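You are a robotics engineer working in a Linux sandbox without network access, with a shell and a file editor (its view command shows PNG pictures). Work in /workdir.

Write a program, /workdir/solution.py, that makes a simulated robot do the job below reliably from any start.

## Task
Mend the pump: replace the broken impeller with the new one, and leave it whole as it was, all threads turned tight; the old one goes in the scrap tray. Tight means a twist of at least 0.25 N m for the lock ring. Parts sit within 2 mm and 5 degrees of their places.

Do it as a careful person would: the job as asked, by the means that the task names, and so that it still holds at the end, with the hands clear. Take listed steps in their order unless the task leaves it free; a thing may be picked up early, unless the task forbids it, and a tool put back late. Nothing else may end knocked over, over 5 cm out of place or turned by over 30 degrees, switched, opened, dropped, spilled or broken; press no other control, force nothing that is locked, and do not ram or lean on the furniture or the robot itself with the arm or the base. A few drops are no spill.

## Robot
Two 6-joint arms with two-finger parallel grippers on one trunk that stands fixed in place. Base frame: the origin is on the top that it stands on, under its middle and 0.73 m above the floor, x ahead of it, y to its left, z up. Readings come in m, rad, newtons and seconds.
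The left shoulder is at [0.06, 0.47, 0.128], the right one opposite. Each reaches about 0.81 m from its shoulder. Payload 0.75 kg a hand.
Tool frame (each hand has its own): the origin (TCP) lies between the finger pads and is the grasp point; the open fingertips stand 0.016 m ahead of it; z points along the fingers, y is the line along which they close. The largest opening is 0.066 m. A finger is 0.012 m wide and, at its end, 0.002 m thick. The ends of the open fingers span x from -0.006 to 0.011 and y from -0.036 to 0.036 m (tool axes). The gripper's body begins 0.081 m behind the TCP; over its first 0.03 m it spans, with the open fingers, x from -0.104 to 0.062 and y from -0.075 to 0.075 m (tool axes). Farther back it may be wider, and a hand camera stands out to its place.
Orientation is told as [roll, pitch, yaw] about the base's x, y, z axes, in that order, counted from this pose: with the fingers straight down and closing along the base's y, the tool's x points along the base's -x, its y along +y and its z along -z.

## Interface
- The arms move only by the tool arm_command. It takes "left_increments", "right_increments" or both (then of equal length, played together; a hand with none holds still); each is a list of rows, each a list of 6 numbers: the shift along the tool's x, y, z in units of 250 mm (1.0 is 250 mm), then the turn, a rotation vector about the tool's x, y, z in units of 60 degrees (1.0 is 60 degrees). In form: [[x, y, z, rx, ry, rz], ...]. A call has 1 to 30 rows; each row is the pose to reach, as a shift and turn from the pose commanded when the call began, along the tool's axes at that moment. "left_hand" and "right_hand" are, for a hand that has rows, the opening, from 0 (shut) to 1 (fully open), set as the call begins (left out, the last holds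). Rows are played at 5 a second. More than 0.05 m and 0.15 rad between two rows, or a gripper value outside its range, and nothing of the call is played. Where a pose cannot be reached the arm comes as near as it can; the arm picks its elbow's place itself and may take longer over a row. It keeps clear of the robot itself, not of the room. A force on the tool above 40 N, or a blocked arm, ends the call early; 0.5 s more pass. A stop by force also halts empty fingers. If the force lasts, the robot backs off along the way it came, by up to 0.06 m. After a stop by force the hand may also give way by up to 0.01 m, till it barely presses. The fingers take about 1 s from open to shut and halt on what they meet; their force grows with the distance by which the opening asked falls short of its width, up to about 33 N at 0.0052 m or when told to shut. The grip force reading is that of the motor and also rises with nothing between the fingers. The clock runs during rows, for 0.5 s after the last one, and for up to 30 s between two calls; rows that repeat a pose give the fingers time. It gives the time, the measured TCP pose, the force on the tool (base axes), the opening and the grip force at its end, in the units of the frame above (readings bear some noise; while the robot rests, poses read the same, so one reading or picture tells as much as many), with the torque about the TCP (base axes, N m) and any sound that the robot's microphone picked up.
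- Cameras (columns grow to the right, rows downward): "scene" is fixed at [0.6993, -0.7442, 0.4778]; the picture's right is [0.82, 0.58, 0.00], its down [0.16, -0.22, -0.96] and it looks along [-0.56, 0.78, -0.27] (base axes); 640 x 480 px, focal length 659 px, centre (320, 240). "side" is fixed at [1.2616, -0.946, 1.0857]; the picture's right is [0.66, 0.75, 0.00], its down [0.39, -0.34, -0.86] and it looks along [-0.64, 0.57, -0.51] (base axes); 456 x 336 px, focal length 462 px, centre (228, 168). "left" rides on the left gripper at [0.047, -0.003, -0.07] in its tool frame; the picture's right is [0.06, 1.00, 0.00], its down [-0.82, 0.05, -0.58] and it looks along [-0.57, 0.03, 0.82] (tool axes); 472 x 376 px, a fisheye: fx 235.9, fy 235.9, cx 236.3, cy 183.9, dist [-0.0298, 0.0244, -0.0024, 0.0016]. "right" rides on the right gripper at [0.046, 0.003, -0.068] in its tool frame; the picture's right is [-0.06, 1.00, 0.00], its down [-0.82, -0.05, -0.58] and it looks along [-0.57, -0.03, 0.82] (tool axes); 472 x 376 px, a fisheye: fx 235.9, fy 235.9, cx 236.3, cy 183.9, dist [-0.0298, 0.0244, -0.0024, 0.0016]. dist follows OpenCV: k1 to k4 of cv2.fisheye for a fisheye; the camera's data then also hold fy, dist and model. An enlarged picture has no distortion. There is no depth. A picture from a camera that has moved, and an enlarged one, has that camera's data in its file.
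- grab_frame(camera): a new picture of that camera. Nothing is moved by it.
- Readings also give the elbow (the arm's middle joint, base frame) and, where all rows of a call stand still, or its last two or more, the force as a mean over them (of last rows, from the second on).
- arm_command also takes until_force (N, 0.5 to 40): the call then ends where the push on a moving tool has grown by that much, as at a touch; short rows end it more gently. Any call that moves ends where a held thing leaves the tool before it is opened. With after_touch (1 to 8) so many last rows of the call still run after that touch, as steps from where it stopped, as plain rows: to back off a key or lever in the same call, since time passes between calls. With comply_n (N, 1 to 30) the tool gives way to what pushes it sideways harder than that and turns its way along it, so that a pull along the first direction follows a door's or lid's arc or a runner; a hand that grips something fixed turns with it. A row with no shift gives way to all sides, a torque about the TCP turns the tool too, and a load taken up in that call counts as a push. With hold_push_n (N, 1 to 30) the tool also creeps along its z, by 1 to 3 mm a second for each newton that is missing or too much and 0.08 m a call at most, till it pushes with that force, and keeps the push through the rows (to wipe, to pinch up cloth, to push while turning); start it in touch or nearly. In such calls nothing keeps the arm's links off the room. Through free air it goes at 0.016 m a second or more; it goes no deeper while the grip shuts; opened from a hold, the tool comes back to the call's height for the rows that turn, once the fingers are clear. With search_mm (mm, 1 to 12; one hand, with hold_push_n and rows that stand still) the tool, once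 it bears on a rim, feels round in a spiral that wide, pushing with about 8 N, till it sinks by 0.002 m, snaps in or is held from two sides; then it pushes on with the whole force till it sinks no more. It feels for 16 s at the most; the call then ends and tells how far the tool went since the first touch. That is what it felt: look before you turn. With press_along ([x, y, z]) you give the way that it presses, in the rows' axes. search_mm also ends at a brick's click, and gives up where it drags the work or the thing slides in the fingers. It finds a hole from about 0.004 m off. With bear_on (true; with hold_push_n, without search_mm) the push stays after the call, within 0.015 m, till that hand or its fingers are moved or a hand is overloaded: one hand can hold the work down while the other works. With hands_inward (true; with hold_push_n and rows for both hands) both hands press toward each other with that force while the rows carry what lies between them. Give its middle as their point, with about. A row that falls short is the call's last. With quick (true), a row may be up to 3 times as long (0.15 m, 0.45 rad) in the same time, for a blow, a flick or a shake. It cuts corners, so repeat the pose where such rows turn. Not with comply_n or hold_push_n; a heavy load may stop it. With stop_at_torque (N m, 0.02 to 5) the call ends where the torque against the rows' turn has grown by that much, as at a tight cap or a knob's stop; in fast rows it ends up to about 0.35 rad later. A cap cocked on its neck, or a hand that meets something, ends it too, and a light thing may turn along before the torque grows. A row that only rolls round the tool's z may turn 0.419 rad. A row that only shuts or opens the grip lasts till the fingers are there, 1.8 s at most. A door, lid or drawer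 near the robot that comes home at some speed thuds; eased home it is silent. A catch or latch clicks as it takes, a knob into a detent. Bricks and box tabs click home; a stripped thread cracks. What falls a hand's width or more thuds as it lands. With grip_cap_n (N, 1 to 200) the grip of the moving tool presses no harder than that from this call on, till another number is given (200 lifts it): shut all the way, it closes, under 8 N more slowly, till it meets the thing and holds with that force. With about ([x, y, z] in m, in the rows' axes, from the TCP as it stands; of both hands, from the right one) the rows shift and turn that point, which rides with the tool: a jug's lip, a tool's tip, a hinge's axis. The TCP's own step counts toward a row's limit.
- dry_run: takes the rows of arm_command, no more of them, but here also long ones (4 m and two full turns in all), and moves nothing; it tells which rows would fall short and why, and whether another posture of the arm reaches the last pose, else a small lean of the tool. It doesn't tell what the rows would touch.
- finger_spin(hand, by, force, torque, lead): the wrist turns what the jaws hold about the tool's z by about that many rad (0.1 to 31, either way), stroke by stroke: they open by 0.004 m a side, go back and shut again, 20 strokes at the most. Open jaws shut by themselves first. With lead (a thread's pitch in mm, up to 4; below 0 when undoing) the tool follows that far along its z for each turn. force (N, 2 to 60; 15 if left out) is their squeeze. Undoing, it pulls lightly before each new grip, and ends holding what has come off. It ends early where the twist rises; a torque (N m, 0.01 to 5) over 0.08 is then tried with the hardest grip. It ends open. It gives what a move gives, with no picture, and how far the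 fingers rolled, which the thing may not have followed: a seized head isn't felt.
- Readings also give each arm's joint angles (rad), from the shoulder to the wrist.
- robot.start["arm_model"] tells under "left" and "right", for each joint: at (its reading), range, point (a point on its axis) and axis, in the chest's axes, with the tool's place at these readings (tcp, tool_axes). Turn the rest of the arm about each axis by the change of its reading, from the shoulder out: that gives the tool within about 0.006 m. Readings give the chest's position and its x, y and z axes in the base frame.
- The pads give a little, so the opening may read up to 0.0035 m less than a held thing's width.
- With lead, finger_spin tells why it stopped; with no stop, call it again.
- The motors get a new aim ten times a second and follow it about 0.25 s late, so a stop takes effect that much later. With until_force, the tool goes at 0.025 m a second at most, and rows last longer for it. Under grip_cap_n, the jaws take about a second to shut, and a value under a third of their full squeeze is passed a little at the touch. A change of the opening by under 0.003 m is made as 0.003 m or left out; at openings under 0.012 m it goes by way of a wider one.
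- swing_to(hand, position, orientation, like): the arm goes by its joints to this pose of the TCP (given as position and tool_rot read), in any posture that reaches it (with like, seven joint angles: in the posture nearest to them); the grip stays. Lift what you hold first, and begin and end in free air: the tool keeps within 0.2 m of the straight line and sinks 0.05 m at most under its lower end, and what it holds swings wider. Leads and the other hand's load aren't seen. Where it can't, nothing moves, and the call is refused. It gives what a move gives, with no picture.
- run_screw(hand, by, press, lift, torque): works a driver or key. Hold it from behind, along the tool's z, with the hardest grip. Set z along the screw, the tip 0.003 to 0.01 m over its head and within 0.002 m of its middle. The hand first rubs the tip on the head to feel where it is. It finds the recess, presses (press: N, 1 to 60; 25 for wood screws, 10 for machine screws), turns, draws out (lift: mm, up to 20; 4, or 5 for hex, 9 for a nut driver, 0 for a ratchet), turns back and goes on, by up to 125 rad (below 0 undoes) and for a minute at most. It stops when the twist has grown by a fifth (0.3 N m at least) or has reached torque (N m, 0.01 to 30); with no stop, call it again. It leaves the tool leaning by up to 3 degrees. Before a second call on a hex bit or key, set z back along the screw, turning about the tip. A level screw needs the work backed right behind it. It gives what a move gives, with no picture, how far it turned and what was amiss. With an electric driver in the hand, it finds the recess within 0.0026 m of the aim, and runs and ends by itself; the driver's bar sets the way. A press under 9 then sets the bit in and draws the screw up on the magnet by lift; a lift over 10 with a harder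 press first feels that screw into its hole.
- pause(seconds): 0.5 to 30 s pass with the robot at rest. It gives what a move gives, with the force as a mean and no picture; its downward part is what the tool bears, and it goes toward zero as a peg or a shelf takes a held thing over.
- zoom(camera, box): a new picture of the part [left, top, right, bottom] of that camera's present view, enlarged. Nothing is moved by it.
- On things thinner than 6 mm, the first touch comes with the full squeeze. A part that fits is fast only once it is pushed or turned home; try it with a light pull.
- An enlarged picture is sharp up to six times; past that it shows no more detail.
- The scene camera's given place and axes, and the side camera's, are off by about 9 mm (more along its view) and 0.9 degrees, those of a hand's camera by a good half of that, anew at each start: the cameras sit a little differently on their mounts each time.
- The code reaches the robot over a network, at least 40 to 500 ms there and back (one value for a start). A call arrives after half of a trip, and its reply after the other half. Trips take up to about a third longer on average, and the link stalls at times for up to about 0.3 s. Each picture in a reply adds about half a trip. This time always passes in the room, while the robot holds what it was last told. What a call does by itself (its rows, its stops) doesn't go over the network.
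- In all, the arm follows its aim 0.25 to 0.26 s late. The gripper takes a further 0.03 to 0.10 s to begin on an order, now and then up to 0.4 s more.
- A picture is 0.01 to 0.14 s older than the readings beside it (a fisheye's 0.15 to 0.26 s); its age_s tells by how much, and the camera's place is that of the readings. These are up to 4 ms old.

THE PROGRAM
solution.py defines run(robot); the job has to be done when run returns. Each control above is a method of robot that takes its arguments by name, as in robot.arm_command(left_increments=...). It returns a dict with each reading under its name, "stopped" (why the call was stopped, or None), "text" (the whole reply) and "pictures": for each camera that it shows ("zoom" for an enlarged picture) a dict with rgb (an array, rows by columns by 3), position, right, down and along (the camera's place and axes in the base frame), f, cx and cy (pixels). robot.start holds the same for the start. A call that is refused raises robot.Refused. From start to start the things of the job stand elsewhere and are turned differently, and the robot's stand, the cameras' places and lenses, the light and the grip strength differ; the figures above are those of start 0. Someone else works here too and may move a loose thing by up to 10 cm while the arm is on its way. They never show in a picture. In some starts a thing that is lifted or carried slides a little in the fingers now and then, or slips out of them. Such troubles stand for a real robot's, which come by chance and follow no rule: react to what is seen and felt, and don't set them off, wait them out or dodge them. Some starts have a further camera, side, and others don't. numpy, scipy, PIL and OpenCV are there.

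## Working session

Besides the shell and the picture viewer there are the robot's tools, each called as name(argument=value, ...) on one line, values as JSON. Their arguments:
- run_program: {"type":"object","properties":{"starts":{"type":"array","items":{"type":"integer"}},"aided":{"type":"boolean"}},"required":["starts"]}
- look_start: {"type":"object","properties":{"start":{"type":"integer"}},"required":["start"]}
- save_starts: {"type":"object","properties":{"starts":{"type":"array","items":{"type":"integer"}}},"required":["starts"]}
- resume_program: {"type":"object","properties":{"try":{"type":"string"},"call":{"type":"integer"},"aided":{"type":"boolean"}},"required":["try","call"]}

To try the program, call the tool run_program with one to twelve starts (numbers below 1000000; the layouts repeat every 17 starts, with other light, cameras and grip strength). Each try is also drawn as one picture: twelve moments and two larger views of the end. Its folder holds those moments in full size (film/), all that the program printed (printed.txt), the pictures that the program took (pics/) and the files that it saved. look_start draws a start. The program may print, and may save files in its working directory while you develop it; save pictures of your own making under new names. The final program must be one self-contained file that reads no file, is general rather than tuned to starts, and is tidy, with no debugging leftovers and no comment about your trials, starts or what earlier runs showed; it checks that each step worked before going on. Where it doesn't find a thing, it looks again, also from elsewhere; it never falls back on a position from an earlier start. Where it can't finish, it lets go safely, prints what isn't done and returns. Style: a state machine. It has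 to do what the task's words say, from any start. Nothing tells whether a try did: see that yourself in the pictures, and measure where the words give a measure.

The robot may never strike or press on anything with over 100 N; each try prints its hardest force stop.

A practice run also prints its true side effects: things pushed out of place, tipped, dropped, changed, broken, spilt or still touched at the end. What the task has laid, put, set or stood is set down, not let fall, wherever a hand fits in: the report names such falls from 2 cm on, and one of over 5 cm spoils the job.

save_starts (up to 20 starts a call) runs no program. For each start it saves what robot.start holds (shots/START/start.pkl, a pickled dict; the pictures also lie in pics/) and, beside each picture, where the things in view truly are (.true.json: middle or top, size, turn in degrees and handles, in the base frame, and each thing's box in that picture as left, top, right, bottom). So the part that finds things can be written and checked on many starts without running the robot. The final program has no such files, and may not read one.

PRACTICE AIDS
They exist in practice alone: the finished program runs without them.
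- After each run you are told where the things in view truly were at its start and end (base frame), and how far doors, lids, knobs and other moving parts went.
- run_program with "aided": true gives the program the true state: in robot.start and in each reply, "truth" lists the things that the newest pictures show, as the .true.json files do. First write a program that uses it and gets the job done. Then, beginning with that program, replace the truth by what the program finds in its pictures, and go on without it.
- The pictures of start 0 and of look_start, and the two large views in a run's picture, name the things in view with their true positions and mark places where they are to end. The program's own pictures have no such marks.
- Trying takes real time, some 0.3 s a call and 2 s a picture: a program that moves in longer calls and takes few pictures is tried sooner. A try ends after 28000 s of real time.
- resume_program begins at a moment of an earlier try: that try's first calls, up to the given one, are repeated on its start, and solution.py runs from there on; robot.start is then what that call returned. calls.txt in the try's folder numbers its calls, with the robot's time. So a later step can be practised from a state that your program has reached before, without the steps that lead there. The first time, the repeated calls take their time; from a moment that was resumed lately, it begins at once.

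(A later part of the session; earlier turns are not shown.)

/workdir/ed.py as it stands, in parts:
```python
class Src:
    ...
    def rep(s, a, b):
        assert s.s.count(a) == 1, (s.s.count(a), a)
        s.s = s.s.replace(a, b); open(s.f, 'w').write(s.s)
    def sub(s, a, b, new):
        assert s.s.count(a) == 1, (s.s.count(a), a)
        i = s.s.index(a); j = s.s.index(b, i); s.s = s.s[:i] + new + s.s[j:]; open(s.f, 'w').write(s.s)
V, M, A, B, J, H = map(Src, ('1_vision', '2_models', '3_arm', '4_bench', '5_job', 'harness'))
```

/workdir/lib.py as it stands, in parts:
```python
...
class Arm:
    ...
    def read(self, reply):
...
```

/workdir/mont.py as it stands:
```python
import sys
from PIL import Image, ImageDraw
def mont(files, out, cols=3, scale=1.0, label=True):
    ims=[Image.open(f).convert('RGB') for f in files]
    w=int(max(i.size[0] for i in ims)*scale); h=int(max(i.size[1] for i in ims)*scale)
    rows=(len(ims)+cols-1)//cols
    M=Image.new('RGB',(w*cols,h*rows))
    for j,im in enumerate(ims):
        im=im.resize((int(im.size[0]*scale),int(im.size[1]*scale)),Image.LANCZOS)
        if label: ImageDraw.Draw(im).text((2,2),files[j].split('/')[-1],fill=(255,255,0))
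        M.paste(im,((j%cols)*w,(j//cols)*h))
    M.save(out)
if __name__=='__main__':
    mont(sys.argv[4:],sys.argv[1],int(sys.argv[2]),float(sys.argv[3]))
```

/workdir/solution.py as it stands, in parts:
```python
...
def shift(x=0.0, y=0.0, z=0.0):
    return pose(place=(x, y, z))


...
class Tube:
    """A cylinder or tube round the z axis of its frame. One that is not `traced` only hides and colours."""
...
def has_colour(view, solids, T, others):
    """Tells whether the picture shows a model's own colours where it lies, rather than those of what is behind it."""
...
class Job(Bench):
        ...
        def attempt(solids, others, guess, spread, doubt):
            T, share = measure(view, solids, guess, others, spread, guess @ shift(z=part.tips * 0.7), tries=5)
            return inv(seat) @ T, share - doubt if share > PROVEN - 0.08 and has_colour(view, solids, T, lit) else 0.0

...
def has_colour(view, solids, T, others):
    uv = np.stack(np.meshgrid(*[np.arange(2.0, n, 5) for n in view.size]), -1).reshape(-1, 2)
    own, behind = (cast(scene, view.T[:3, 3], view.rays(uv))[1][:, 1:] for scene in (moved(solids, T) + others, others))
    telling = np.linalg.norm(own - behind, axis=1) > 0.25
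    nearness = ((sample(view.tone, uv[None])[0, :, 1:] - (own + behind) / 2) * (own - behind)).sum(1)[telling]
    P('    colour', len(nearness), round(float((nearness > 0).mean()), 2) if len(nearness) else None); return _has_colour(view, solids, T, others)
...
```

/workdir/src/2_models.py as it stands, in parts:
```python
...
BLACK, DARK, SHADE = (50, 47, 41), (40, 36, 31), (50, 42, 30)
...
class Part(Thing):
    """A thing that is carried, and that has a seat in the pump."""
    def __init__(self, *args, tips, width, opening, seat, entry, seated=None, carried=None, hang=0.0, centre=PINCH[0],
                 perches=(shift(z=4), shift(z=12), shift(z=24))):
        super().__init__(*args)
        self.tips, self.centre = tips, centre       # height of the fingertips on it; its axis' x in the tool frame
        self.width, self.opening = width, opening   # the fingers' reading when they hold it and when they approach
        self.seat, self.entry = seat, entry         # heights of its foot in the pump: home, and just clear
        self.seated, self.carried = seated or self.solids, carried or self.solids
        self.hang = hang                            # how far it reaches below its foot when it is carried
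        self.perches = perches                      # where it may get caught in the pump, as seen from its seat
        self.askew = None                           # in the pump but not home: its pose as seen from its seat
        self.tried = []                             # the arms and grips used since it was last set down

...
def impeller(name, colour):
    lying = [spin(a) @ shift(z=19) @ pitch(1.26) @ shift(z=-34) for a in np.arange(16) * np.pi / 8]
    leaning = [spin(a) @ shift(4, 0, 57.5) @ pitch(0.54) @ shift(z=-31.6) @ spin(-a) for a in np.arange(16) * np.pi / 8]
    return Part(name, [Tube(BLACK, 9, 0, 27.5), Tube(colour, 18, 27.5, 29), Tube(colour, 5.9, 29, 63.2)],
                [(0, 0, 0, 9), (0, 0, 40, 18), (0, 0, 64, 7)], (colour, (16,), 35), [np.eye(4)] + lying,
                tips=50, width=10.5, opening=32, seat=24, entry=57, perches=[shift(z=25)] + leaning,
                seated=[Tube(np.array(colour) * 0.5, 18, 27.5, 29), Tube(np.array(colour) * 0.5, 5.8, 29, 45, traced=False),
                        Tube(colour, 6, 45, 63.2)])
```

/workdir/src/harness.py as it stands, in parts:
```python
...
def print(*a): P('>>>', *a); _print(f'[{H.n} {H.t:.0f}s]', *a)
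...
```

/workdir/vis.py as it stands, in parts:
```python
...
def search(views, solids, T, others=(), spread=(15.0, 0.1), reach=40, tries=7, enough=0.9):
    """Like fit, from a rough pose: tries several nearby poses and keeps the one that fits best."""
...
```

```bash
cd /workdir && cat src/5_job.py
```

```text
# ---------------------------------------------------------------- the state machine

STROKE = 3.6            # how far the wrist rolls with one grip on the ring
TIGHT = 0.5             # N m on the ring at the end
ATTEMPTS = 5            # for each state
UNDONE = {
    'prepare': 'the pump is untouched', 'survey': 'the pump is untouched',
    'open_top': 'the pump is not open and still has the old impeller',
    'remove_plate': 'the pump is partly open and still has the old impeller',
    'scrap_old': 'the pump is open and the old impeller is not in the scrap tray',
    'fit_new': 'the pump is open and has no impeller', 'fit_plate': 'the wear plate, cover and lock ring are not back',
    'fit_top': 'the cover and lock ring are not back', 'tighten': 'the lock ring is not tight',
    'check': 'the finished pump is not checked', 'reopen': 'the cover and lock ring do not sit in their places'}


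def is_home(offset, part, leeway):
    """Tells whether a part that lies so, as seen from its seat, sits in it."""
    miss = apply(offset, (0, 0, part.tips)) - [0, 0, part.tips]
    return max(np.hypot(*miss[:2]), abs(miss[2])) < leeway and tilt(offset) < 0.08


class Job(Bench):
    """Each state is a method that does one step, checks it and names the next state."""

    def __init__(self, robot):
        super().__init__(robot)
        self.errors = (Trouble, robot.Refused)
        self.worker = None      # the arm that opens and closes the pump
        self.new_seen = False

    def run(self):
        state, attempts = 'prepare', dict.fromkeys(UNDONE, 0)
        while state != 'done':
            if attempts[state] == ATTEMPTS:
                print(f'Not done: {UNDONE[state]}.')
                return
            attempts[state] += 1
            try:
                if self.worker and self.pump.T is None:
                    self.find_pump()
                state = getattr(self, state)()
            except self.errors as trouble:
                print(f'{state}: {trouble}')
                self.let_go()
        print('The pump is mended.')

    def let_go(self):
        """Sets down what is held and brings the hands up into free air."""
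        for arm in self.arms:
            for step in (self.unload, self.touch_down, self.withdraw):
                try:
                    step(arm)
                except self.errors as trouble:
                    print(f'letting go: {trouble}')

    def unload(self, arm):
        if arm.load and arm.load not in self.inside:
            self.map_bench(arm)
            self.set_aside(arm)

    def touch_down(self, arm):
        if arm.load and arm.load not in self.inside:
            foot = arm.T @ arm.hold
            self.lower(arm, shift(z=-foot[2, 3]) @ foot, foot[2, 3])
            arm.load.T = None

    def withdraw(self, arm):
        if arm.T[2, 3] < 185 or arm.load:
            arm.set_fingers(min(FULL, max(arm.width + 14, 30)))
            arm.go(shift(z=max(0.0, min(90.0, 190 - arm.T[2, 3]))) @ arm.T, 8, touching=True)

    # -- the pump

    def find_pump(self):
        self.pump.patch = (GREEN, (22,), 145) if self.cover in self.inside else (STEEL, (55, 75), 6)
        self.pump.stances = [spin(a) for a in np.arange(24) * np.pi / 12]
        return self.find(self.pump, (170, 40))

    def see_inside(self, arm, view, part):
        """Measures a part in its seat, or else where it may be caught. Gives its pose from the seat and the share."""
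        def attempt(solids, others, guess, spread, doubt):
            T, share = measure(view, solids, guess, others, spread, guess @ shift(z=part.tips * 0.7), tries=5)
            return inv(seat) @ T, share - doubt if share > PROVEN - 0.08 and has_colour(view, solids, T, lit) else 0.0

        rest = BODY + [solid for other in self.inside if other is not part for solid in moved(other.seated, other.in_pump())]
        seat, lit = self.pump.T @ shift(z=part.seat), moved(rest, self.pump.T) + self.scenery(arm, self.pump)
        bright, shaded = part.seated if part is self.cover else part.solids, lit + moved(SHADOW, self.pump.T)
        snug, loose = (1.5, 1.5, 2.5, 0.04, 0.04, 0.01), (5, 5, 6, 0.2, 0.2, 0.01)
        fits = [attempt(part.seated, lit, seat, snug, 0.0), attempt(bright, shaded, seat, snug, 0.14)]
        if max(share for _, share in fits) < PROVEN + 0.1:
            guesses = sorted((slide(view, bright, seat @ perch, shaded, 6) for perch in part.perches), key=lambda g: -g[1])
            fits += [attempt(bright, shaded, T, loose, 0.16) for T, _ in guesses[:4]]
        return max(fits, key=lambda f: f[1])

    def inspect(self, part):
        """Looks into the pump. Gives a part's pose as seen from its seat, or None if it is not there."""
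        arm, top = self.use(self.worker), self.pump.top
        back, above = (65, 35) if part in (self.cover, self.ring) else (0, 46)
        facing, shown = arm.azimuth(self.pump.T[:2, 3]), False
        for turn in (0, 0.8 * np.sign(arm.shoulder[1])):
            self.travel(arm, shift(*self.pump.T[:2, 3], top + above) @ spin(facing + turn) @ shift(-back) @ DOWN)
            view = arm.look(apply(self.pump.T, (0, 0, 65)))
            if self.see_pump(arm, view, 5) or self.see_pump(arm, view, 8, BODY):
                shown, (offset, share) = True, self.see_inside(arm, view, part)
                if share > PROVEN - 0.08:
                    return offset
        if not shown:
            self.pump.T = None
            raise Trouble('the pump is not where it was')
        return None

    def is_in_pump(self, part):
        """Looks whether a part is in the pump and whether it is home there, and notes both."""
        self.assemble(self.without(part) + self.with_ring(part))
        seen = self.inspect(part)
        part.askew = None if seen is None or is_home(seen, part, 3.0) else seen
        self.assemble(self.without(part) if seen is None else self.inside)
        return part in self.inside

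    def locate(self, part, near):
        """Makes sure that it is known where a part is: it may have fallen into the pump."""
        if part not in self.inside and part.T is None and not self.is_in_pump(part):
            self.find(part, near)

    def fit_in(self, part):
        """Brings a part into the pump, unless it is home there, and sees that it has got there."""
        if part not in self.inside or part.askew is not None and part is not self.cover:
            self.carry(part, self.pump, part.seat)
        if not self.is_in_pump(part) or part.askew is not None and part is not self.cover:
            raise Trouble(f'the {part.name} does not sit in its place')

    # -- the lock ring

    def over_ring(self, yaw, height):
        return self.pose_of(self.ring) @ shift(z=height) @ self.ring.grip(yaw - heading(self.pump.T))

    def stroke_ends(self, arm):
        """The yaws between which the hand turns the ring, with its nose away from the trunk."""
        middle = arm.azimuth(self.pump.T[:2, 3]) + 0.95 * np.sign(arm.shoulder[1])
        return middle - STROKE / 2, middle + STROKE / 2

    def reach_ring(self, arm, yaw):
        """Measures how high the ring sits and brings the hand over it."""
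        self.use(arm).set_fingers(FULL)
        seen = self.inspect(self.ring)
        if seen is not None and not is_home(seen, self.ring, 2.0):
            middle = apply(seen, (0, 0, 15))
            height = self.ring.seat + middle[2] - 15
            self.ring.seat = np.clip(height, RING_TIGHT, RING_LOOSE)
            self.ring.askew = shift(*middle[:2], height - self.ring.seat)
            self.assemble(self.inside)
        self.travel(arm, self.over_ring(yaw, 105))
        self.watch(arm, self.pump, 5)

    def take_ring(self, arm, yaw):
        arm.go(self.over_ring(yaw, 30), 12)
        self.watch(arm, self.pump, 4)
        arm.settle(self.over_ring(yaw, 24), (0, 0, 12), within=1.0)
        arm.go(self.over_ring(yaw, 0), 7)
        if np.linalg.norm(arm.miss(self.over_ring(yaw, 0))[:2]) > 1.3:
            arm.settle(self.over_ring(yaw, 0), (0, 0, 12), step=3)
        self.close_on(arm, self.ring)

    def bear_down(self, arm, depth):
        """Presses the pump on the bench, so that it does not turn with the ring."""
        arm.go(shift(z=-depth) @ arm.T, 3, touching=True)

    def leave_ring(self, arm, height):
        arm.go(arm.T, touching=True)
        self.pump.T = shift(*(arm.T[:2, 3] - apply(self.pump.T, (0, 0, 85))[:2])) @ self.pump.T
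        self.ring.askew = None
        arm.set_fingers(FULL)
        arm.go(shift(z=height) @ arm.T, 12)

    def break_loose(self, arm):
        """Begins to undo the ring, pressing harder if the pump turns along. Gives the angle turned."""
        for depth in (6, 10, 14):
            yaw = heading(self.pump.T)
            self.bear_down(arm, depth)
            arm.roll(-0.4, 0.05)
            self.watch(arm, self.pump, 10)
            if wrap(heading(self.pump.T) - yaw) < 0.2:
                return 0.4
            arm.go(arm.T, touching=True)
            arm.roll(0.4, 0.05)
            self.watch(arm, self.pump, 10)
        raise Trouble('the lock ring does not come loose')

    def ring_comes_off(self, arm):
        """Lifts the ring a little and looks whether the pump has stayed behind; lowers it again if not."""
        start, whole = arm.T, self.inside
        arm.go(shift(z=13) @ start, 3, touching=True)
        rise = arm.T[2, 3] - start[2, 3]
        self.assemble(self.without(self.cover))
        view, below = arm.look(apply(self.pump.T, (0, 0, 30))), shift(*arm.T[:2, 3]) @ spin(heading(self.pump.T))
        T, share = max((measure(view, self.pump.solids, shift(z=z) @ below, self.scenery(arm, self.pump),
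                                (2, 2, 2, 0.015, 0.015, 0.06), below @ shift(z=75)) for z in (0, rise)), key=lambda f: f[1])
        if rise > 7 and share > PROVEN - 0.08 and T[2, 3] < 0.4 * rise:
            self.pump.T = T
            return True
        self.assemble(whole)
        arm.go(start, 3, touching=True)
        return False

    def undo(self, arm):
        """Undoes the ring by a stroke. Gives the angle turned and whether the thread is at its end."""
        start = arm.q[5]
        begun = self.break_loose(arm) if self.ring.seat < RING_TIGHT + 1.5 else 0.0
        stopped = arm.roll(begun - STROKE, 0.25, stop_at_torque=0.35)
        angle = abs(arm.q[5] - start)
        height = self.ring.seat + THREAD_PITCH * angle / (2 * np.pi)
        self.ring.seat = min(height, RING_LOOSE)
        self.assemble(self.inside)
        return angle, height > RING_LOOSE + (-1.5 if stopped else 0.7)

    def lift_top(self):
        """Undoes the lock ring, lifts it off with the cover and strainer hanging in it, and sets it aside."""
        arm = self.worker
        self.locate(self.cover, self.pump.T[:2, 3])
        if self.cover not in self.inside:
            return
        first, free = self.stroke_ends(arm)[0], self.ring.seat >= RING_LOOSE
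        self.reach_ring(arm, first)
        for _ in range(10):
            self.take_ring(arm, first)
            angle, free = (0.0, True) if free else self.undo(arm)
            if free and self.ring_comes_off(arm):
                arm.roll(angle - 0.35 * STROKE, 0.25)
                arm.go(shift(z=42) @ arm.T, 5, touching=True)
                self.see_load(arm, arm.look(apply(arm.T, PINCH)))
                return self.set_aside(arm)
            free = False
            self.leave_ring(arm, 30)
            arm.roll(angle, 0.4)
        raise Trouble('the lock ring does not come off')

    def run_down(self, arm, idle):
        """Turns the ring on by a stroke, or till it resists. `idle` gathers the torques of its easy run."""
        for angle in (0.12, (STROKE - 0.12) / 2, (STROKE - 0.12) / 2):
            stopped = arm.roll(angle, 0.085 if self.ring.seat > RING_TIGHT + 3 else 0.06, stop_at_torque=0.15)
            if stopped or idle and arm.torque > np.median(idle) + 0.15:
                return True
            idle.append(arm.torque)
        return False

    def pull_tight(self, arm, idle):
        """Turns on in small steps, pressing the pump down, till the torque is there. Gives the torque."""
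        self.bear_down(arm, 7)
        best = 0.0
        for _ in range(12):
            arm.roll(np.clip((TIGHT - arm.torque + idle) / 4, 0.02, 0.05), 0.025)
            best = max(best, arm.torque - idle)
            if best > TIGHT:
                break
        return best

    # -- the states

    def prepare(self):
        for arm in self.arms:
            self.park(arm)
        for arm in self.arms:
            arm.set_fingers(FULL)
            for turn in (0.5, -1.0, 0.5, None):
                if arm.align_camera():
                    break
                if turn is None:
                    raise Trouble(f'the {arm.side} camera does not show the fingertips')
                arm.roll(turn, 0.2)
                arm.go(arm.T)
        return 'survey'

    def survey(self):
        self.find_pump()
        self.worker = self.nearest_arm(self.pump.T[:3, 3] + [0, 35, 0])
        self.calibrate(self.worker)
        self.find(self.tray, (150, 250))
        self.map_bench(self.use(self.worker))
        return 'open_top'

    def open_top(self):
        self.lift_top()
        return 'remove_plate'

    def remove_plate(self):
        self.locate(self.plate, self.pump.T[:2, 3])
        if self.plate in self.inside:
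            _, arm, grip, _ = self.plan(self.plate, upright(self.pump.T) @ shift(z=self.plate.seat), self.pump, [self.worker])
            if arm is None:
                raise Trouble('the wear plate is out of reach')
            self.pick(self.use(arm), self.plate, grip)
            self.set_aside(arm)
        return 'scrap_old'

    def scrap_old(self):
        if self.tray.T is None:
            self.find(self.tray, (150, 250))
        self.locate(self.old, self.pump.T[:2, 3])
        if self.old in self.inside or not self.in_tray(self.old):
            self.watch(self.carry(self.old, self.tray, 4), self.old, 3)
        if not self.in_tray(self.old):
            raise Trouble('the old impeller is not in the tray')
        return 'fit_new'

    def in_tray(self, part):
        return (np.abs(apply(inv(self.tray.T) @ part.T, (0, 0, 30))) < (70, 55, 45)).all()

    def fit_new(self):
        if not self.new_seen:
            self.find(self.new, (150, -180))
            self.new_seen = True
        self.locate(self.new, (150, -180))
        self.fit_in(self.new)
        return 'fit_plate'

    def fit_plate(self):
        self.locate(self.plate, self.pump.T[:2, 3])
        self.fit_in(self.plate)
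        return 'fit_top'

    def fit_top(self):
        self.ring.seat = RING_LOOSE
        self.locate(self.cover, self.pump.T[:2, 3])
        self.fit_in(self.cover)
        return 'tighten' if self.cover.askew is None else 'reopen'

    def reopen(self):
        self.lift_top()
        return 'fit_plate'

    def tighten(self):
        arm, idle = self.worker, []
        first = self.stroke_ends(arm)[1]
        self.reach_ring(arm, first)
        for _ in range(8):
            self.take_ring(arm, first)
            self.bear_down(arm, 3)
            if self.run_down(arm, idle):
                torque = self.pull_tight(arm, np.clip(np.median(idle or [0.0]), 0.0, 0.12))
                self.ring.seat = RING_TIGHT
                self.assemble(self.inside)
                self.leave_ring(arm, 95)
                if torque < 0.7 * TIGHT:
                    raise Trouble(f'the lock ring took only {torque:.2f} N m')
                return 'check'
            self.ring.seat = max(RING_TIGHT, self.ring.seat - THREAD_PITCH * STROKE / (2 * np.pi))
            self.assemble(self.inside)
            self.leave_ring(arm, 30)
            arm.roll(-STROKE, 0.4)
        print('tighten: the lock ring does not grow tight')
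        return 'reopen'

    def check(self):
        for part in (self.ring, self.cover):
            seen = self.inspect(part)
            if seen is None:
                raise Trouble(f'the {part.name} does not show')
            if not is_home(seen, part, 2.2):
                print(f'check: the {part.name} does not sit in its place')
                return 'reopen'
        self.park(self.worker)
        return 'done'


def run(robot):
    Job(robot).run()
```

```bash
cd /workdir && cat src/harness.py build.sh load.py sum.sh show.sh ed.py
```

```text
# ================= dev harness
import pickle, time, traceback, sys
from PIL import Image
np.set_printoptions(suppress=True, precision=1, linewidth=220)
class H:
    t = 0.0; n = 0; truth = {}; job = None; pics = 0; last = None; cpu = 0; stop = None; scene = None; robot = None; saved=0
_print = print
def P(*a):
    with open('log.txt', 'a') as f: _print(f'[{H.n} {H.t:.0f}s]', *a, file=f)
def print(*a): P('>>>', *a); _print(f'[{H.n} {H.t:.0f}s]', *a)
def fmt(T): return f'{T[:3,3].round(1)} t{np.degrees(tilt(T)):.1f} y{np.degrees(heading(T)):.0f}'
def note(r):
    H.n += 1; H.t = r.get('t', H.t); H.last = r
    for t in r.get('truth') or []:
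        if 'centre' in t: H.truth[t['name']] = t
    if r.get('stopped'): P('STOP', r['stopped'][:160])
    for l in r.get('text', '').split('\n'):
        if 'short by' in l or 'sound' in l.lower() or 'heard' in l.lower() or 'microphone' in l.lower(): P('TEXT', l[:200])
    return r
class Wrap:
    def __init__(s, r): s.r = r; s.start = r.start; s.Refused = r.Refused
    def __getattr__(s, k):
        f = getattr(s.r, k); return lambda **kw: note(f(**kw))
def drawn(view, solids, T, others, label):
    im = np.clip(view.rgb, 0, 255).astype(np.uint8).copy()
    p, n, c = outline(view, solids, T, others)
    if len(p) >= 10:
        uv = view.project(p); off, q = find_edges(view, uv, n, c, 2)
        for u, o, qq in zip(uv, off, q): cv2.circle(im, tuple((u * 16).round().astype(int).tolist()), 14, (0, 255, 255) if qq > .5 and abs(o) < 1.3 else (255, 0, 255), -1, cv2.LINE_AA, 4)
    cv2.putText(im, label, (4, 16), 0, 0.5, (255, 255, 0), 1, cv2.LINE_AA); return im
_measure = measure
def measure(view, solids, prior, others, spread, frame, *a, **k):
    T, share = _measure(view, solids, prior, others, spread, frame, *a, **k)
    f = sys._getframe(1); who = f.f_code.co_name
    if who in ('<genexpr>', 'attempt'): who = f.f_back.f_code.co_name
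    name = next((t.name for t in H.job.things if any(solids is getattr(t, k, None) for k in ('solids', 'carried', 'seated'))), 'fingers')
    d = twist(inv(frame) @ T @ inv(prior) @ frame); d[3:] = np.degrees(d[3:])
    P(' ', who, name, f'{share:.2f}', 'd', d, fmt(T) if name != 'fingers' else '')
    H.saved += 1
    if share > 0.55 and name != 'fingers':
        uv = np.stack(np.meshgrid(*[np.arange(4, 468, 4.0)] * 2), -1).reshape(-1, 2); t = cast(moved(solids, T) + others, view.T[:3, 3], view.rays(uv))[1]
        own = cast(moved(solids, T), view.T[:3, 3], view.rays(uv)); px = view.rgb[uv[:, 1].astype(int), uv[:, 0].astype(int)]
        for c in {tuple(np.round(x.colour).astype(int).tolist()) for x in solids}:
            m = (np.abs(t - tone(c)).sum(1) < 0.02) & (np.abs(own[1] - t).sum(1) < 0.01)
            if m.sum() > 5: open('colours.txt', 'a').write(f'{name}|{c}|{np.median(px[m], 0).round().tolist()}\n')
    Image.fromarray(drawn(view, solids, T, others, f'{H.n} {who} {name} {share:.2f}')).save(f'm{H.n:04d}_{H.saved}_{who}.jpg', quality=85)
    return T, share
_measure_leaning = measure_leaning
def measure_leaning(view, solids, prior, others, frame):
    T, share = _measure_leaning(view, solids, prior, others, frame); P('  see_pump pump', f'{share:.2f}', 'leaning', fmt(T)); H.saved += 1
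    Image.fromarray(drawn(view, solids, T, others, f'{H.n} leaning {share:.2f}')).save(f'm{H.n:04d}_{H.saved}_leaning.jpg', quality=85)
    return T, share
_has_colour = has_colour
def has_colour(view, solids, T, others):
    uv = np.stack(np.meshgrid(*[np.arange(2.0, n, 5) for n in view.size]), -1).reshape(-1, 2)
    own, behind = (cast(scene, view.T[:3, 3], view.rays(uv))[1][:, 1:] for scene in (moved(solids, T) + others, others))
    telling = np.linalg.norm(own - behind, axis=1) > 0.25
    nearness = ((sample(view.tone, uv[None])[0, :, 1:] - (own + behind) / 2) * (own - behind)).sum(1)[telling]
    P('    colour', len(nearness), round(float((nearness > 0).mean()), 2) if len(nearness) else None); return _has_colour(view, solids, T, others)
def spy(tag, point=None, half=75):
    """Scene zoom with truth."""
    if not H.aided or H.job.pump.T is None: return
    c = H.scene; d = (apply(H.job.pump.T, (0, 0, 90)) if point is None else point) / 1000 - c['position']; z = d @ c['along']
    u = c['cx'] + c['f'] * (d @ c['right']) / z; v = c['cy'] + c['f'] * (d @ c['down']) / z; h = c['f'] * half / 1000 / z
    if not (10 < u < 630 and 10 < v < 470): return
    r = H.robot.zoom(camera='scene', box=[int(max(0, u - h * 4 / 3)), int(max(0, v - h)), int(min(640, u + h * 4 / 3)), int(min(480, v + h))])
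    Image.fromarray(r['pictures']['zoom']['rgb']).save(f's{H.n:04d}_{tag}.jpg', quality=85)
    b = H.truth.get('pump body'); o = np.array(b['centre']) * [1000, 1000, 0] if b else np.zeros(3)
    P('   TRUTH', tag, 'body', o[:2], b and b['yaw'], *[f"| {t['name'][:9]} {(np.array(t['centre']) * 1000 - o).round().astype(int)} t{t.get('tilt')}" for t in r['truth'] if 'centre' in t and t['name'] not in ('pump body', 'pump parts board', 'scrap tray')])
def wrap_method(cls, name, before=None, after=None):
    f = getattr(cls, name)
    def g(self, *a, **k):
        if before: before(self, *a, **k)
        out = f(self, *a, **k)
        if after: after(out, self, *a, **k)
        return out
    setattr(cls, name, g)
def dump(self, tag):
    robots = [a.robot for a in self.arms]; e = self.errors
    for a in self.arms: a.robot = None
    self.errors = None
    pickle.dump(dict(n=H.n, things={t.name: dict(T=t.T, seat=getattr(t, 'seat', None)) for t in self.things}, inside=[p.name for p in self.inside], bare=self.bare,
        arms=[{k: v for k, v in a.__dict__.items() if k not in ('chain', 'robot', 'load')} for a in self.arms], worker=self.worker and self.worker.side, scene={k: v for k, v in H.scene.items() if k != 'rgb'},
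        extra={k: v for k, v in self.__dict__.items() if isinstance(v, (bool, int, float))}, start={k: v for k, v in H.start.items() if k != 'pictures'}), open(f'state_{tag}_{H.n}.pkl', 'wb'))
    for a, r in zip(self.arms, robots): a.robot = r
    self.errors = e
class Enough(Exception): pass
def enter(name):
    def f(self):
        H.state = name; P('=====', name, f'cpu {time.process_time():.0f}'); dump(self, name)
        if name == H.stop: raise Enough
    return f
for _s in UNDONE: wrap_method(Job, _s, enter(_s))
wrap_method(Arm, 'settle', after=lambda o, s, goal, point=PINCH, **k: P('  settled', s.miss(goal, point)))
wrap_method(Arm, 'calibrate', after=lambda o, s, *a: P('  calibrated', s.side, np.degrees(s.bias), f'err {o[1]:.2f}', fmt(o[0]), 'mount', twist(s.mount @ inv(s.told_mount))[:3]))
wrap_method(Job, 'close_on', after=lambda o, s, arm, part: P('  closed', part.name, f'w {arm.width:.1f}', 'hold', twist(inv(shift(*PINCH)) @ arm.hold @ shift(z=part.tips + 4))[:3]))
wrap_method(Job, 'lower', after=lambda o, s, arm, goal, h: P('  lowered', arm.load.name, f'rest {o:.1f}', 'xy', (inv(goal) @ arm.T @ arm.hold)[:2, 3], 'f', H.last.get(arm.side + '_force')))
def gone(o, s, goal, step=25, touching=False):
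    if touching and sys._getframe(2).f_code.co_name == 'lower': P('    step miss', s.miss(goal), 'lead', (s.aim - s.q) * 1000, 'f', H.last.get(s.side + '_force'))
wrap_method(Job, 'stir', after=lambda o, s, arm, goal, h, r: P('  stirred', r, f'{h:.1f} -> {o:.1f}', 'xy', (inv(goal) @ arm.T @ arm.hold)[:2, 3], 'f', H.last.get(arm.side + '_force')))
wrap_method(Job, 'release', before=lambda s, arm: setattr(H, 'at', apply(arm.T, PINCH)), after=lambda o, s, arm: spy('released', H.at))
wrap_method(Job, 'pick', after=lambda o, s, arm, part, grip: spy('picked', apply(arm.T, PINCH + [0, 0, 20])))
wrap_method(Job, 'let_go', before=lambda s: (P(traceback.format_exc(limit=-3)), spy('trouble', half=160)))
wrap_method(Job, 'inspect', after=lambda o, s, part: P('  inspected', part.name, o is not None and (apply(o, (0, 0, part.tips)) - [0, 0, part.tips], round(np.degrees(tilt(o)), 1))))
wrap_method(Job, 'plan', after=lambda o, s, part, *a: P('  plan', part.name, o[1] and (o[1].side, round(o[0], 1), fmt(s.pose_of(part) @ o[2]), fmt(o[3] @ o[2]))))
wrap_method(Job, 'leave_ring', before=lambda s, arm, h: (P('  stroke end', f'tq {arm.torque:.2f}', fmt(arm.T)), spy('stroke')))
wrap_method(Job, 'ring_comes_off', after=lambda o, s, arm: (P('  comes off', o), spy('off')))
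wrap_method(Job, 'pull_tight', before=lambda s, arm, idle: P('  snug', f'tq {arm.torque:.2f} idle {idle:.2f}', fmt(arm.T)), after=lambda o, s, arm, idle: P('  tight', f'{o:.2f}', fmt(arm.T)))
wrap_method(Wide, 'patches', after=lambda o, s, *a, **k: P('  patches', a[0], [(*T[:2, 3].astype(int).tolist(), round(np.degrees(heading(T)))) for T in o[:4]]))
wrap_method(Job, 'map_bench', after=lambda o, s, arm: Image.fromarray((s.bare * 255).astype(np.uint8)).save(f'map{H.n}.png'))
_play = Arm.play
def play(self, aims, **k):
    """Injected slips: H.slips maps a state to how many mm of carrying come before the first drop."""
    if H.slips.get(H.state) is not None and self.load and self.load not in H.job.inside and len(aims) > 2:
        path = np.array([self.chain.forward(q)[:3, 3] for q in [self.aim] + list(aims)]); d = H.carried + np.cumsum(np.linalg.norm(np.diff(path, axis=0), axis=1))
        H.carried = d[-1]; cut = int(np.searchsorted(d, H.slips[H.state]))
        if cut < len(aims):
            _play(self, list(aims[:cut + 1]), **k); H.slips[H.state] = None; lost = self.load; H.carried = 0
            P('INJECT slip', lost.name, fmt(self.T @ self.hold)); self.set_fingers(min(FULL, lost.width + 8)); lost.T = None
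            raise Trouble(f'the {lost.name} slipped out of the fingers (injected)')
    return _play(self, aims, **k)
Arm.play = play
def shove(s, arm, part, grip):
    H.carried = 0
    if H.moves.pop(H.state, None) and part not in s.inside: P('INJECT move', part.name); part.T = shift(25, 25) @ part.T
wrap_method(Job, 'pick', before=shove)
def run(robot):
    rng = np.random.default_rng(int(abs(robot.start['left_force'][0] * 1000 + robot.start['right_force'][1] * 77 + robot.start['t'])))
    H.slips = {k: rng.uniform(*v) for k, v in SLIPS.items()}; H.moves = dict(MOVES); H.carried = 0; H.state = None; P('slips', H.slips)
    H.aided = bool(robot.start.get('truth')) and SPY; H.robot = w = Wrap(robot); H.stop = STOP
    if RESUME:
        D = pickle.load(open(RESUME, 'rb')); H.n = D['n']; H.scene = D['scene']; H.aided = SPY; H.start = D['start']
        r = robot.pause(seconds=0.5); H.n += 1
        w.start = {**D['start'], 'pictures': {a['side']: a['lens'] for a in D['arms']}}
        H.job = job = Job(w)
        for a, d in zip(job.arms, D['arms']): a.__dict__.update(d); a.read(r)
        job.worker = next((a for a in job.arms if a.side == D['worker']), None); job.bare = D['bare']; job.__dict__.update(D['extra'])
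        by = {t.name: t for t in job.things}
        for n, d in D['things'].items():
            if d['seat'] is not None and n == 'lock ring': by[n].seat = d['seat']
        job.assemble([by[n] for n in D['inside']])
        for n, d in D['things'].items(): by[n].T = d['T']
        first = RESUME.split('state_')[1].rsplit('_', 1)[0]; job.prepare = lambda: first
    else:
        H.scene = robot.start['pictures']['scene']; H.start = robot.start; H.job = job = Job(w)
    try: job.run()
    except Enough: pass
    print('end', f'cpu {time.process_time():.0f}')
#!/bin/bash
# build.sh final | build.sh dev [stop-state] [resume.pkl] ; SPY=False to skip scene zooms
cd /workdir; cat src/[1-5]_*.py > lib.py; cp lib.py solution.py
if [ "$1" = dev ]; then
  echo "STOP='$2'; RESUME='$3'; SPY=${SPY:-True}; SLIPS=dict(${SLIPS}); MOVES=dict(${MOVES})" >> solution.py; cat src/harness.py >> solution.py
fi
python3 -c "import ast;ast.parse(open('solution.py').read())" && wc -l lib.py
import pickle
from lib import *
np.set_printoptions(suppress=True, precision=1, linewidth=200)
def fmt(T): return f'{T[:3,3].round(1)} t{np.degrees(tilt(T)):.1f} y{np.degrees(heading(T)):.0f}'
def load(path):
    D = pickle.load(open(path, 'rb'))
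    class R:
        Refused = Exception
        start = {**D['start'], 'pictures': {a['side']: a['lens'] for a in D['arms']}}
    job = Job(R())
    for a, d in zip(job.arms, D['arms']): a.__dict__.update(d)
    job.worker = next((a for a in job.arms if a.side == D['worker']), None); job.bare = D['bare']
    by = {t.name: t for t in job.things}
    job.ring.seat = D['things']['lock ring']['seat']
    job.assemble([by[n] for n in D['inside']])
    for n, d in D['things'].items(): by[n].T = d['T']
    return job
#!/bin/bash
# sum.sh prefix : troubles and stops of a batch
for d in runs/$1_start*; do echo "## $d $(grep '  tight' $d/log.txt | tail -1 | cut -c1-30)"; grep ">>>\|STOP\|INJECT\|TRUTH trouble\|TEXT" $d/log.txt | grep -v "torque grew\|end cpu" | sed 's/| pump leaf.*//; s/np.float64//g; s/  */ /g' | cut -c1-${2:-260} | head -${3:-14}; done
#!/bin/bash
# show.sh rundir fromcall tocall : compact log
awk -v a=$2 -v b=$3 '{ if (match($0,/^\[[0-9]+/)) n=substr($0,2,RLENGTH-1)+0; if (n>=a && n<=b) print }' runs/$1/log.txt | grep -v '^  File\|^    \|^Traceback\|^<run_path' | sed 's/| pump leaf[^|]*//; s/| brush[^|]*//; s/np.float64//g; s/  */ /g' | cut -c1-${4:-200}
class Src:
    def __init__(s, name): s.f = f'/workdir/src/{name}.py'; s.s = open(s.f).read()
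    def rep(s, a, b):
        assert s.s.count(a) == 1, (s.s.count(a), a)
        s.s = s.s.replace(a, b); open(s.f, 'w').write(s.s)
    def sub(s, a, b, new):
        assert s.s.count(a) == 1, (s.s.count(a), a)
        i = s.s.index(a); j = s.s.index(b, i); s.s = s.s[:i] + new + s.s[j:]; open(s.f, 'w').write(s.s)
V, M, A, B, J, H = map(Src, ('1_vision', '2_models', '3_arm', '4_bench', '5_job', 'harness'))
```

```bash
cd /workdir && ls runs | tail -32 | tr '\n' ' '; python3 - <<'E'
import re,glob
for d in sorted(glob.glob('runs/04[5-6]_*')):
    try: L=open(d+'/log.txt').read().split('\n')
    except: continue
    cur=[]; 
    for i,l in enumerate(L):
        m=re.search(r'see_inside (old impeller|new impeller) (\d\.\d\d)',l)
        if m: cur.append(m.group(2)); name=m.group(1)
        elif 'colour' in l and cur: cur[-1]+='('+l.split()[-1]+')'
        elif ('inspected' in l or 'see_pump' in l) and cur:
            if 'inspected' in l: print(d[5:],l.split()[0],name[:3],' '.join(cur), '->', l.split('impeller')[1][:60].replace('array','').replace('np.float64',''))
            else: print(d[5:],l.split()[0],name[:3],' '.join(cur))
            cur=[]
E
```

```text
036_start35 036_start37 036_start42 036_start49 037_start27 038_start27 039_start27 040_start27 041_start49 042_start49 043_start49 044_start200 044_start201 044_start202 044_start203 044_start204 044_start205 044_start206 044_start207 044_start208 044_start209 044_start27 044_start30 045_start202 046_start200 046_start210 046_start211 046_start212 046_start213 046_start214 046_start27 046_start30 045_start202 [226 new 0.10 0.22 0.17 0.10 0.26 0.29
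045_start202 [226 new 0.10 0.18 0.19 0.22 0.26 0.30 ->  False
045_start202 [273 new 0.65(0.85) 0.81(0.68) ->  (([-0.5, -0.3, -0.3]), (0.2))
046_start200 [217 old 0.53(0.53) 0.78(0.26) 0.67(0.2) 0.29 0.27 0.37 ->  (([ 0. , -0.2,  0.3]), (0.3))
046_start200 [292 new 0.11 0.08 0.24 0.14 0.28 0.17
046_start200 [292 new 0.12 0.10 0.28 0.19 0.17 0.19 ->  False
046_start200 [336 new 0.58(0.93) 0.88(0.8) ->  (([ 0.3,  0.2, -0.1]), (0.6))
046_start210 [238 old 0.56(0.27) 0.84(0.2) 0.12 0.63(0.13) 0.41 0.61(0.14)
046_start210 [238 old 0.51(0.3) 0.73(0.18) 0.19 0.26 0.30 0.22 ->  False
046_start210 [311 old 0.45(0.25) 0.71(0.19) 0.43(0.13) 0.33 0.40 0.67(0.13)
046_start210 [311 old 0.45(0.32) 0.74(0.2) 0.43(0.15) 0.44(0.14) 0.52(0.14) 0.57(0.15) ->  False
046_start210 [371 old 0.60(0.27) 0.68(0.2) 0.31 0.32 0.23 0.59(0.13)
046_start210 [371 old 0.41 0.73(0.19) 0.58(0.13) 0.52(0.13) 0.47(0.13) 0.63(0.13) ->  False
046_start210 [425 old 0.40 0.71(0.17) 0.15 0.19 0.51(0.12) 0.31
046_start210 [425 old 0.38 0.82(0.19) 0.44(0.14) 0.31 0.55(0.14) 0.52(0.14) ->  False
046_start211 [219 old 0.49(0.24) 0.79(0.17) 0.40 0.75(0.12) 0.40 0.46(0.11)
046_start211 [219 old 0.33 0.76(0.19) 0.63(0.15) 0.61(0.14) 0.52(0.17) 0.36 ->  False
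046_start211 [296 old 0.47(0.27) 0.80(0.18) 0.64(0.13) 0.48(0.13) 0.67(0.13) 0.47(0.15)
046_start211 [296 old 0.38 0.81(0.18) 0.37 0.76(0.14) 0.70(0.13) 0.59(0.14) ->  False
046_start211 [365 old 0.54(0.28) 0.82(0.18) 0.55(0.13) 0.69(0.13) 0.42(0.16) 0.49(0.13)
046_start211 [365 old 0.33 0.81(0.19) 0.64(0.14) 0.55(0.14) 0.57(0.13) 0.44(0.14) ->  False
046_start211 [434 old 0.47(0.23) 0.83(0.16) 0.67(0.11) 0.64(0.11) 0.74(0.11) 0.50(0.11)
046_start211 [434 old 0.36 0.77(0.19) 0.71(0.14) 0.76(0.14) 0.48(0.14) 0.29 ->  False
046_start212 [226 old 0.46(0.97) 0.78(0.68) ->  (([-0.2, -0. ,  0. ]), (0.4))
046_start212 [300 new 0.19 0.25 0.19 0.16 0.20 0.17
046_start212 [300 new 0.17 0.26 0.30 0.19 0.20 0.24 ->  False
046_start212 [327 new 0.13 0.23 0.31 0.41 0.23 0.19
046_start212 [327 new 0.15 0.27 0.18 0.28 0.34 0.25 ->  False
046_start212 [354 new 0.18 0.23 0.23 0.22 0.16 0.22
046_start212 [354 new 0.17 0.19 0.22 0.18 0.32 0.26 ->  False
046_start212 [381 new 0.15 0.36 0.36 0.25 0.24 0.13
046_start212 [381 new 0.22 0.18 0.15 0.35 0.20 0.20 ->  False
046_start213 [214 old 0.44(0.5) 0.78(0.31) 0.49(0.22) 0.48(0.22) 0.39 0.39 ->  (([ 0.2, -0.1,  0.3]), (0.2))
046_start213 [282 new 0.18 0.27 0.25 0.23 0.21 0.19
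046_start213 [282 new 0.14 0.18 0.17 0.26 0.18 0.12 ->  False
046_start213 [327 new 0.50(0.95) 0.94(0.86) ->  (([0.5, 0.3, 0.1]), (0.9))
046_start214 [213 old 0.64(0.93) 0.75(0.74) ->  (([0.3, 0.1, 0.2]), (0.0))
046_start214 [289 new 0.15 0.08 0.32 0.32 0.23 0.25
046_start214 [289 new 0.10 0.12 0.27 0.17 0.28 0.28 ->  False
046_start214 [330 new 0.81(0.83) 0.89(0.69) ->  (([0.2, 0.1, 0.1]), (0.6))
046_start27 [225 old 0.43(0.37) 0.79(0.22) 0.47(0.16) 0.53(0.15) 0.24 0.33
046_start27 [225 old 0.49(0.54) 0.72(0.31) 0.62(0.23) 0.54(0.23) 0.61(0.23) 0.53(0.23) ->  (([ 0.3, -0.3,  0.4]), (0.4))
046_start27 [291 new 0.21 0.30 0.26 0.24 0.30 0.28
046_start27 [291 new 0.11 0.10 0.19 0.24 0.21 0.27 ->  False
046_start27 [338 new 0.50(0.87) 0.82(0.75) ->  (([-0.1,  0.4, -0.1]), (0.5))
046_start30 [237 old 0.45(0.18) 0.79(0.12) 0.38 0.27 0.40 0.23
046_start30 [237 old 0.48(0.08) 0.70(0.04) 0.57(0.03) 0.35 0.58(0.04) 0.24 ->  False
```

```bash
cd /workdir && python3 - <<'E'
from ed import *
M.rep("""                 perches=(shift(z=4), shift(z=12), shift(z=24))):""","""                 perches=(shift(z=4), shift(z=12), shift(z=24)), mark=None):""")
M.rep("""        self.hang = hang   ""","""        self.mark = mark or self.seated             # what of it shows its colour in the pump
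        self.hang = hang   """)
M.rep("""    return Part(name, [Tube(BLACK, 9, 0, 27.5)""","""    lit, dim = [Tube(colour, 6, 45, 63.2)], np.array(colour) * 0.5
    return Part(name, [Tube(BLACK, 9, 0, 27.5)""")
M.sub("""                seated=[Tube(np.array(colour) * 0.5, 18""","""63.2)])""","""                seated=[Tube(dim, 18, 27.5, 29), Tube(dim, 5.8, 29, 45, traced=False)] + lit, mark=lit)XXX""")
M.rep("XXX63.2)])","")
J.rep("has_colour(view, solids, T, lit)","has_colour(view, part.mark, T, lit)")
J.rep("attempt(bright, shaded, seat, snug, 0.14)","attempt(bright, shaded, seat, snug, 0.08)")
E
tail -12 src/2_models.py; ls runs/046_start30/*.pkl runs/046_start210/*.pkl runs/046_start211/*.pkl; ./build.sh dev fit_plate /workdir/runs/046_start30/$(cd runs/046_start30; ls state_scrap_old_* | sort -t_ -k4 -n | sed -n 2p); tail -c 100 <(grep "^STOP=" solution.py)
```

```text
        """A pose of the hand on it, in its own frame."""
        return shift(z=self.tips + 16 - PINCH[2]) @ pitch(lean) @ spin(yaw) @ DOWN @ shift(-self.centre, 0, -PINCH[2])


def impeller(name, colour):
    lying = [spin(a) @ shift(z=19) @ pitch(1.26) @ shift(z=-34) for a in np.arange(16) * np.pi / 8]
    leaning = [spin(a) @ shift(4, 0, 57.5) @ pitch(0.54) @ shift(z=-31.6) @ spin(-a) for a in np.arange(16) * np.pi / 8]
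    lit, dim = [Tube(colour, 6, 45, 63.2)], np.array(colour) * 0.5
    return Part(name, [Tube(BLACK, 9, 0, 27.5), Tube(colour, 18, 27.5, 29), Tube(colour, 5.9, 29, 63.2)],
                [(0, 0, 0, 9), (0, 0, 40, 18), (0, 0, 64, 7)], (colour, (16,), 35), [np.eye(4)] + lying,
                tips=50, width=10.5, opening=32, seat=24, entry=57, perches=[shift(z=25)] + leaning,
                seated=[Tube(dim, 18, 27.5, 29), Tube(dim, 5.8, 29, 45, traced=False)] + lit, mark=lit)
runs/046_start210/state_open_top_119.pkl
runs/046_start210/state_open_top_158.pkl
runs/046_start210/state_open_top_34.pkl
runs/046_start210/state_prepare_0.pkl
runs/046_start210/state_remove_plate_167.pkl
runs/046_start210/state_remove_plate_184.pkl
runs/046_start210/state_scrap_old_213.pkl
runs/046_start210/state_scrap_old_234.pkl
runs/046_start210/state_scrap_old_306.pkl
runs/046_start210/state_scrap_old_366.pkl
runs/046_start210/state_scrap_old_420.pkl
runs/046_start210/state_survey_4.pkl
runs/046_start211/state_open_top_116.pkl
runs/046_start211/state_open_top_34.pkl
runs/046_start211/state_prepare_0.pkl
runs/046_start211/state_remove_plate_152.pkl
runs/046_start211/state_remove_plate_168.pkl
runs/046_start211/state_scrap_old_197.pkl
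runs/046_start211/state_scrap_old_215.pkl
runs/046_start211/state_scrap_old_291.pkl
runs/046_start211/state_scrap_old_360.pkl
runs/046_start211/state_scrap_old_429.pkl
runs/046_start211/state_survey_4.pkl
runs/046_start30/state_open_top_119.pkl
runs/046_start30/state_open_top_139.pkl
runs/046_start30/state_open_top_34.pkl
runs/046_start30/state_prepare_0.pkl
runs/046_start30/state_remove_plate_174.pkl
runs/046_start30/state_remove_plate_189.pkl
runs/046_start30/state_scrap_old_217.pkl
runs/046_start30/state_scrap_old_233.pkl
runs/046_start30/state_scrap_old_281.pkl
runs/046_start30/state_scrap_old_288.pkl
runs/046_start30/state_scrap_old_295.pkl
runs/046_start30/state_survey_4.pkl
1589 lib.py
'; RESUME='/workdir/runs/046_start30/state_scrap_old_233.pkl'; SPY=True; SLIPS=dict(); MOVES=dict()
```

resume_program(try="046_start30", call=233, aided=true)

```text
start 30: the program ran to its end; ended at 701 s after 93 calls; force stops 0; side effects: none; picture: runs/047_start30/film.png
truly, at the start (base frame, m): new impeller middle [0.123, -0.18, 0.041], turned -160.0 degrees; pump cover middle [0.135, 0.05, 0.105], turned 90.0 degrees; lock ring middle [0.135, 0.05, 0.082], turned 90.0 degrees; inlet strainer middle [0.135, 0.05, 0.133], turned 90.0 degrees; scrap tray top [0.047, 0.278, 0.004], turned 89.0 degrees; scrap tray middle [0.047, 0.278, 0.018], turned 89.0 degrees
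truly, at the end (base frame, m): new impeller middle [0.135, 0.051, 0.056], turned -161.0 degrees; wear plate middle [0.185, 0.185, 0.01], turned 90.0 degrees; sealing ring middle [0.185, 0.186, 0.011], turned 90.0 degrees; pump cover middle [0.017, 0.099, 0.021], turned 90.0 degrees; slip ring middle [0.016, 0.099, 0.007], turned 90.0 degrees; lock ring middle [0.016, 0.098, 0.015], turned 55.0 degrees; inlet strainer middle [0.017, 0.099, 0.049], turned 90.0 degrees; broken impeller middle [0.05, 0.312, 0.036], turned 83.0 degrees; scrap tray top [0.047, 0.278, 0.004], turned 89.0 degrees; pump body middle [0.135, 0.051, 0.038], turned 90.0 degrees; scrap tray middle [0.047, 0.278, 0.018], turned 89.0 degrees; pump parts board middle [0.043, -0.2, 0.019], turned 89.0 degrees; pump leaflet middle [-0.26, 0.136, 0.133], turned 88.0 degrees
[326 701s] end cpu 21
```

```bash
cd /workdir; grep -A1 "see_inside\|inspected" runs/047_start30/log.txt | grep -v "^--" | cut -c1-130 | head -40; ./build.sh dev fit_new /workdir/runs/046_start211/state_scrap_old_215.pkl
```

```text
[236 492s]   see_inside old impeller 0.47 d [-0.3 -0.3  0.2  0.3  0.3  0. ] [130.9  50.8  24.8] t0.4 y1
[236 492s]     colour 46 0.46
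[236 492s]   see_inside old impeller 0.87 d [-0.2 -0.  -0.1  0.4 -0.1  0. ] [131.3  51.1  24.6] t0.4 y1
[236 492s]     colour 45 0.47
[236 492s]   inspected old impeller (array([-0.2, -0.1, -0.1]), np.float64(0.4))
[236 492s]   plan old impeller ('left', np.float64(58.4), '[131.5  47.8  90.6] t179.9 y-89', '[ 40. 271.  70.] t180.0 y-89')
[326 701s]   see_inside new impeller 0.45 d [ 0.3  0.2 -0.1 -0.1 -0.  -0. ] [131.9  50.8  24.4] t0.2 y1
[326 701s]     colour 40 1.0
[326 701s]   see_inside new impeller 0.93 d [ 0.1  0.1 -0.3 -0.3  0.4  0. ] [131.4  50.7  24.2] t0.6 y1
[326 701s]     colour 42 1.0
[326 701s]   inspected new impeller (array([ 0.2,  0.2, -0.3]), np.float64(0.5))
[326 701s] ===== fit_plate cpu 21
1589 lib.py
```

resume_program(try="046_start211", call=215, aided=true)

```text
start 211: the program ran to its end; ended at 425 s after 34 calls; force stops 0; side effects: none; picture: runs/048_start211/film.png
truly, at the start (base frame, m): new impeller middle [0.167, -0.229, 0.041], turned -178.0 degrees; pump cover middle [0.185, 0.05, 0.105], turned 90.0 degrees; slip ring middle [0.185, 0.05, 0.09], turned 90.0 degrees; lock ring middle [0.185, 0.05, 0.082], turned 90.0 degrees; inlet strainer middle [0.185, 0.05, 0.133], turned 90.0 degrees; scrap tray top [0.071, 0.242, 0.004], turned 76.0 degrees; pump body middle [0.185, 0.05, 0.038], turned 90.0 degrees; scrap tray middle [0.071, 0.242, 0.018], turned 76.0 degrees; pump parts board middle [0.077, -0.223, 0.019], turned 95.0 degrees
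truly, at the end (base frame, m): new impeller middle [0.167, -0.229, 0.041], turned -178.0 degrees; wear plate middle [0.073, 0.071, 0.01], turned 89.0 degrees; sealing ring middle [0.074, 0.071, 0.011], turned 88.0 degrees; pump cover middle [0.204, 0.179, 0.021], turned 95.0 degrees; lock ring middle [0.205, 0.179, 0.015], turned -19.0 degrees; inlet strainer middle [0.204, 0.179, 0.049], turned 95.0 degrees; broken impeller middle [0.074, 0.246, 0.036], turned 95.0 degrees; scrap tray top [0.071, 0.242, 0.004], turned 76.0 degrees; scrap tray middle [0.071, 0.242, 0.018], turned 76.0 degrees; pump body middle [0.185, 0.051, 0.038], turned 90.0 degrees; pump leaflet middle [-0.197, 0.068, 0.133], turned 89.0 degrees; pump parts board middle [0.077, -0.223, 0.019], turned 95.0 degrees
[249 425s] end cpu 7
```

```bash
cd /workdir && grep -A1 "see_inside\|inspected" runs/048_start211/log.txt | grep -v "^--" | cut -c1-130 | head -12; ls runs/047_start30/m0236* runs/048_start211/m02[12]*inside*; python3 mont.py /tmp/a.png 3 1 $(ls runs/047_start30/m0236*inside* | tail -1) $(ls runs/048_start211/m02[12]*inside* | tail -1) $(ls runs/047_start30/m0326*inside* | tail -1)
```

```text
[218 373s]   see_inside old impeller 0.43 d [ 0.2  0.2  0.1 -0.3  0.9 -0. ] [189.2  58.3  24.3] t1.0 y1
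[218 373s]     colour 46 0.65
[218 373s]   see_inside old impeller 0.82 d [ 0.4  0.3 -0.1 -0.2  0.3 -0. ] [189.8  58.4  24.2] t0.5 y1
[218 373s]     colour 46 0.65
[218 373s]   inspected old impeller (array([ 0.5,  0.4, -0.1]), np.float64(0.4))
[218 373s]   plan old impeller ('left', np.float64(58.1), '[190.4  55.5  90.3] t179.9 y-74', '[ 72.8 241.1  70. ] t180.0 y-74')
runs/047_start30/m0236_1_see_pump.jpg
runs/047_start30/m0236_2_see_inside.jpg
runs/047_start30/m0236_3_see_inside.jpg
runs/048_start211/m0218_2_see_inside.jpg
runs/048_start211/m0218_3_see_inside.jpg
```

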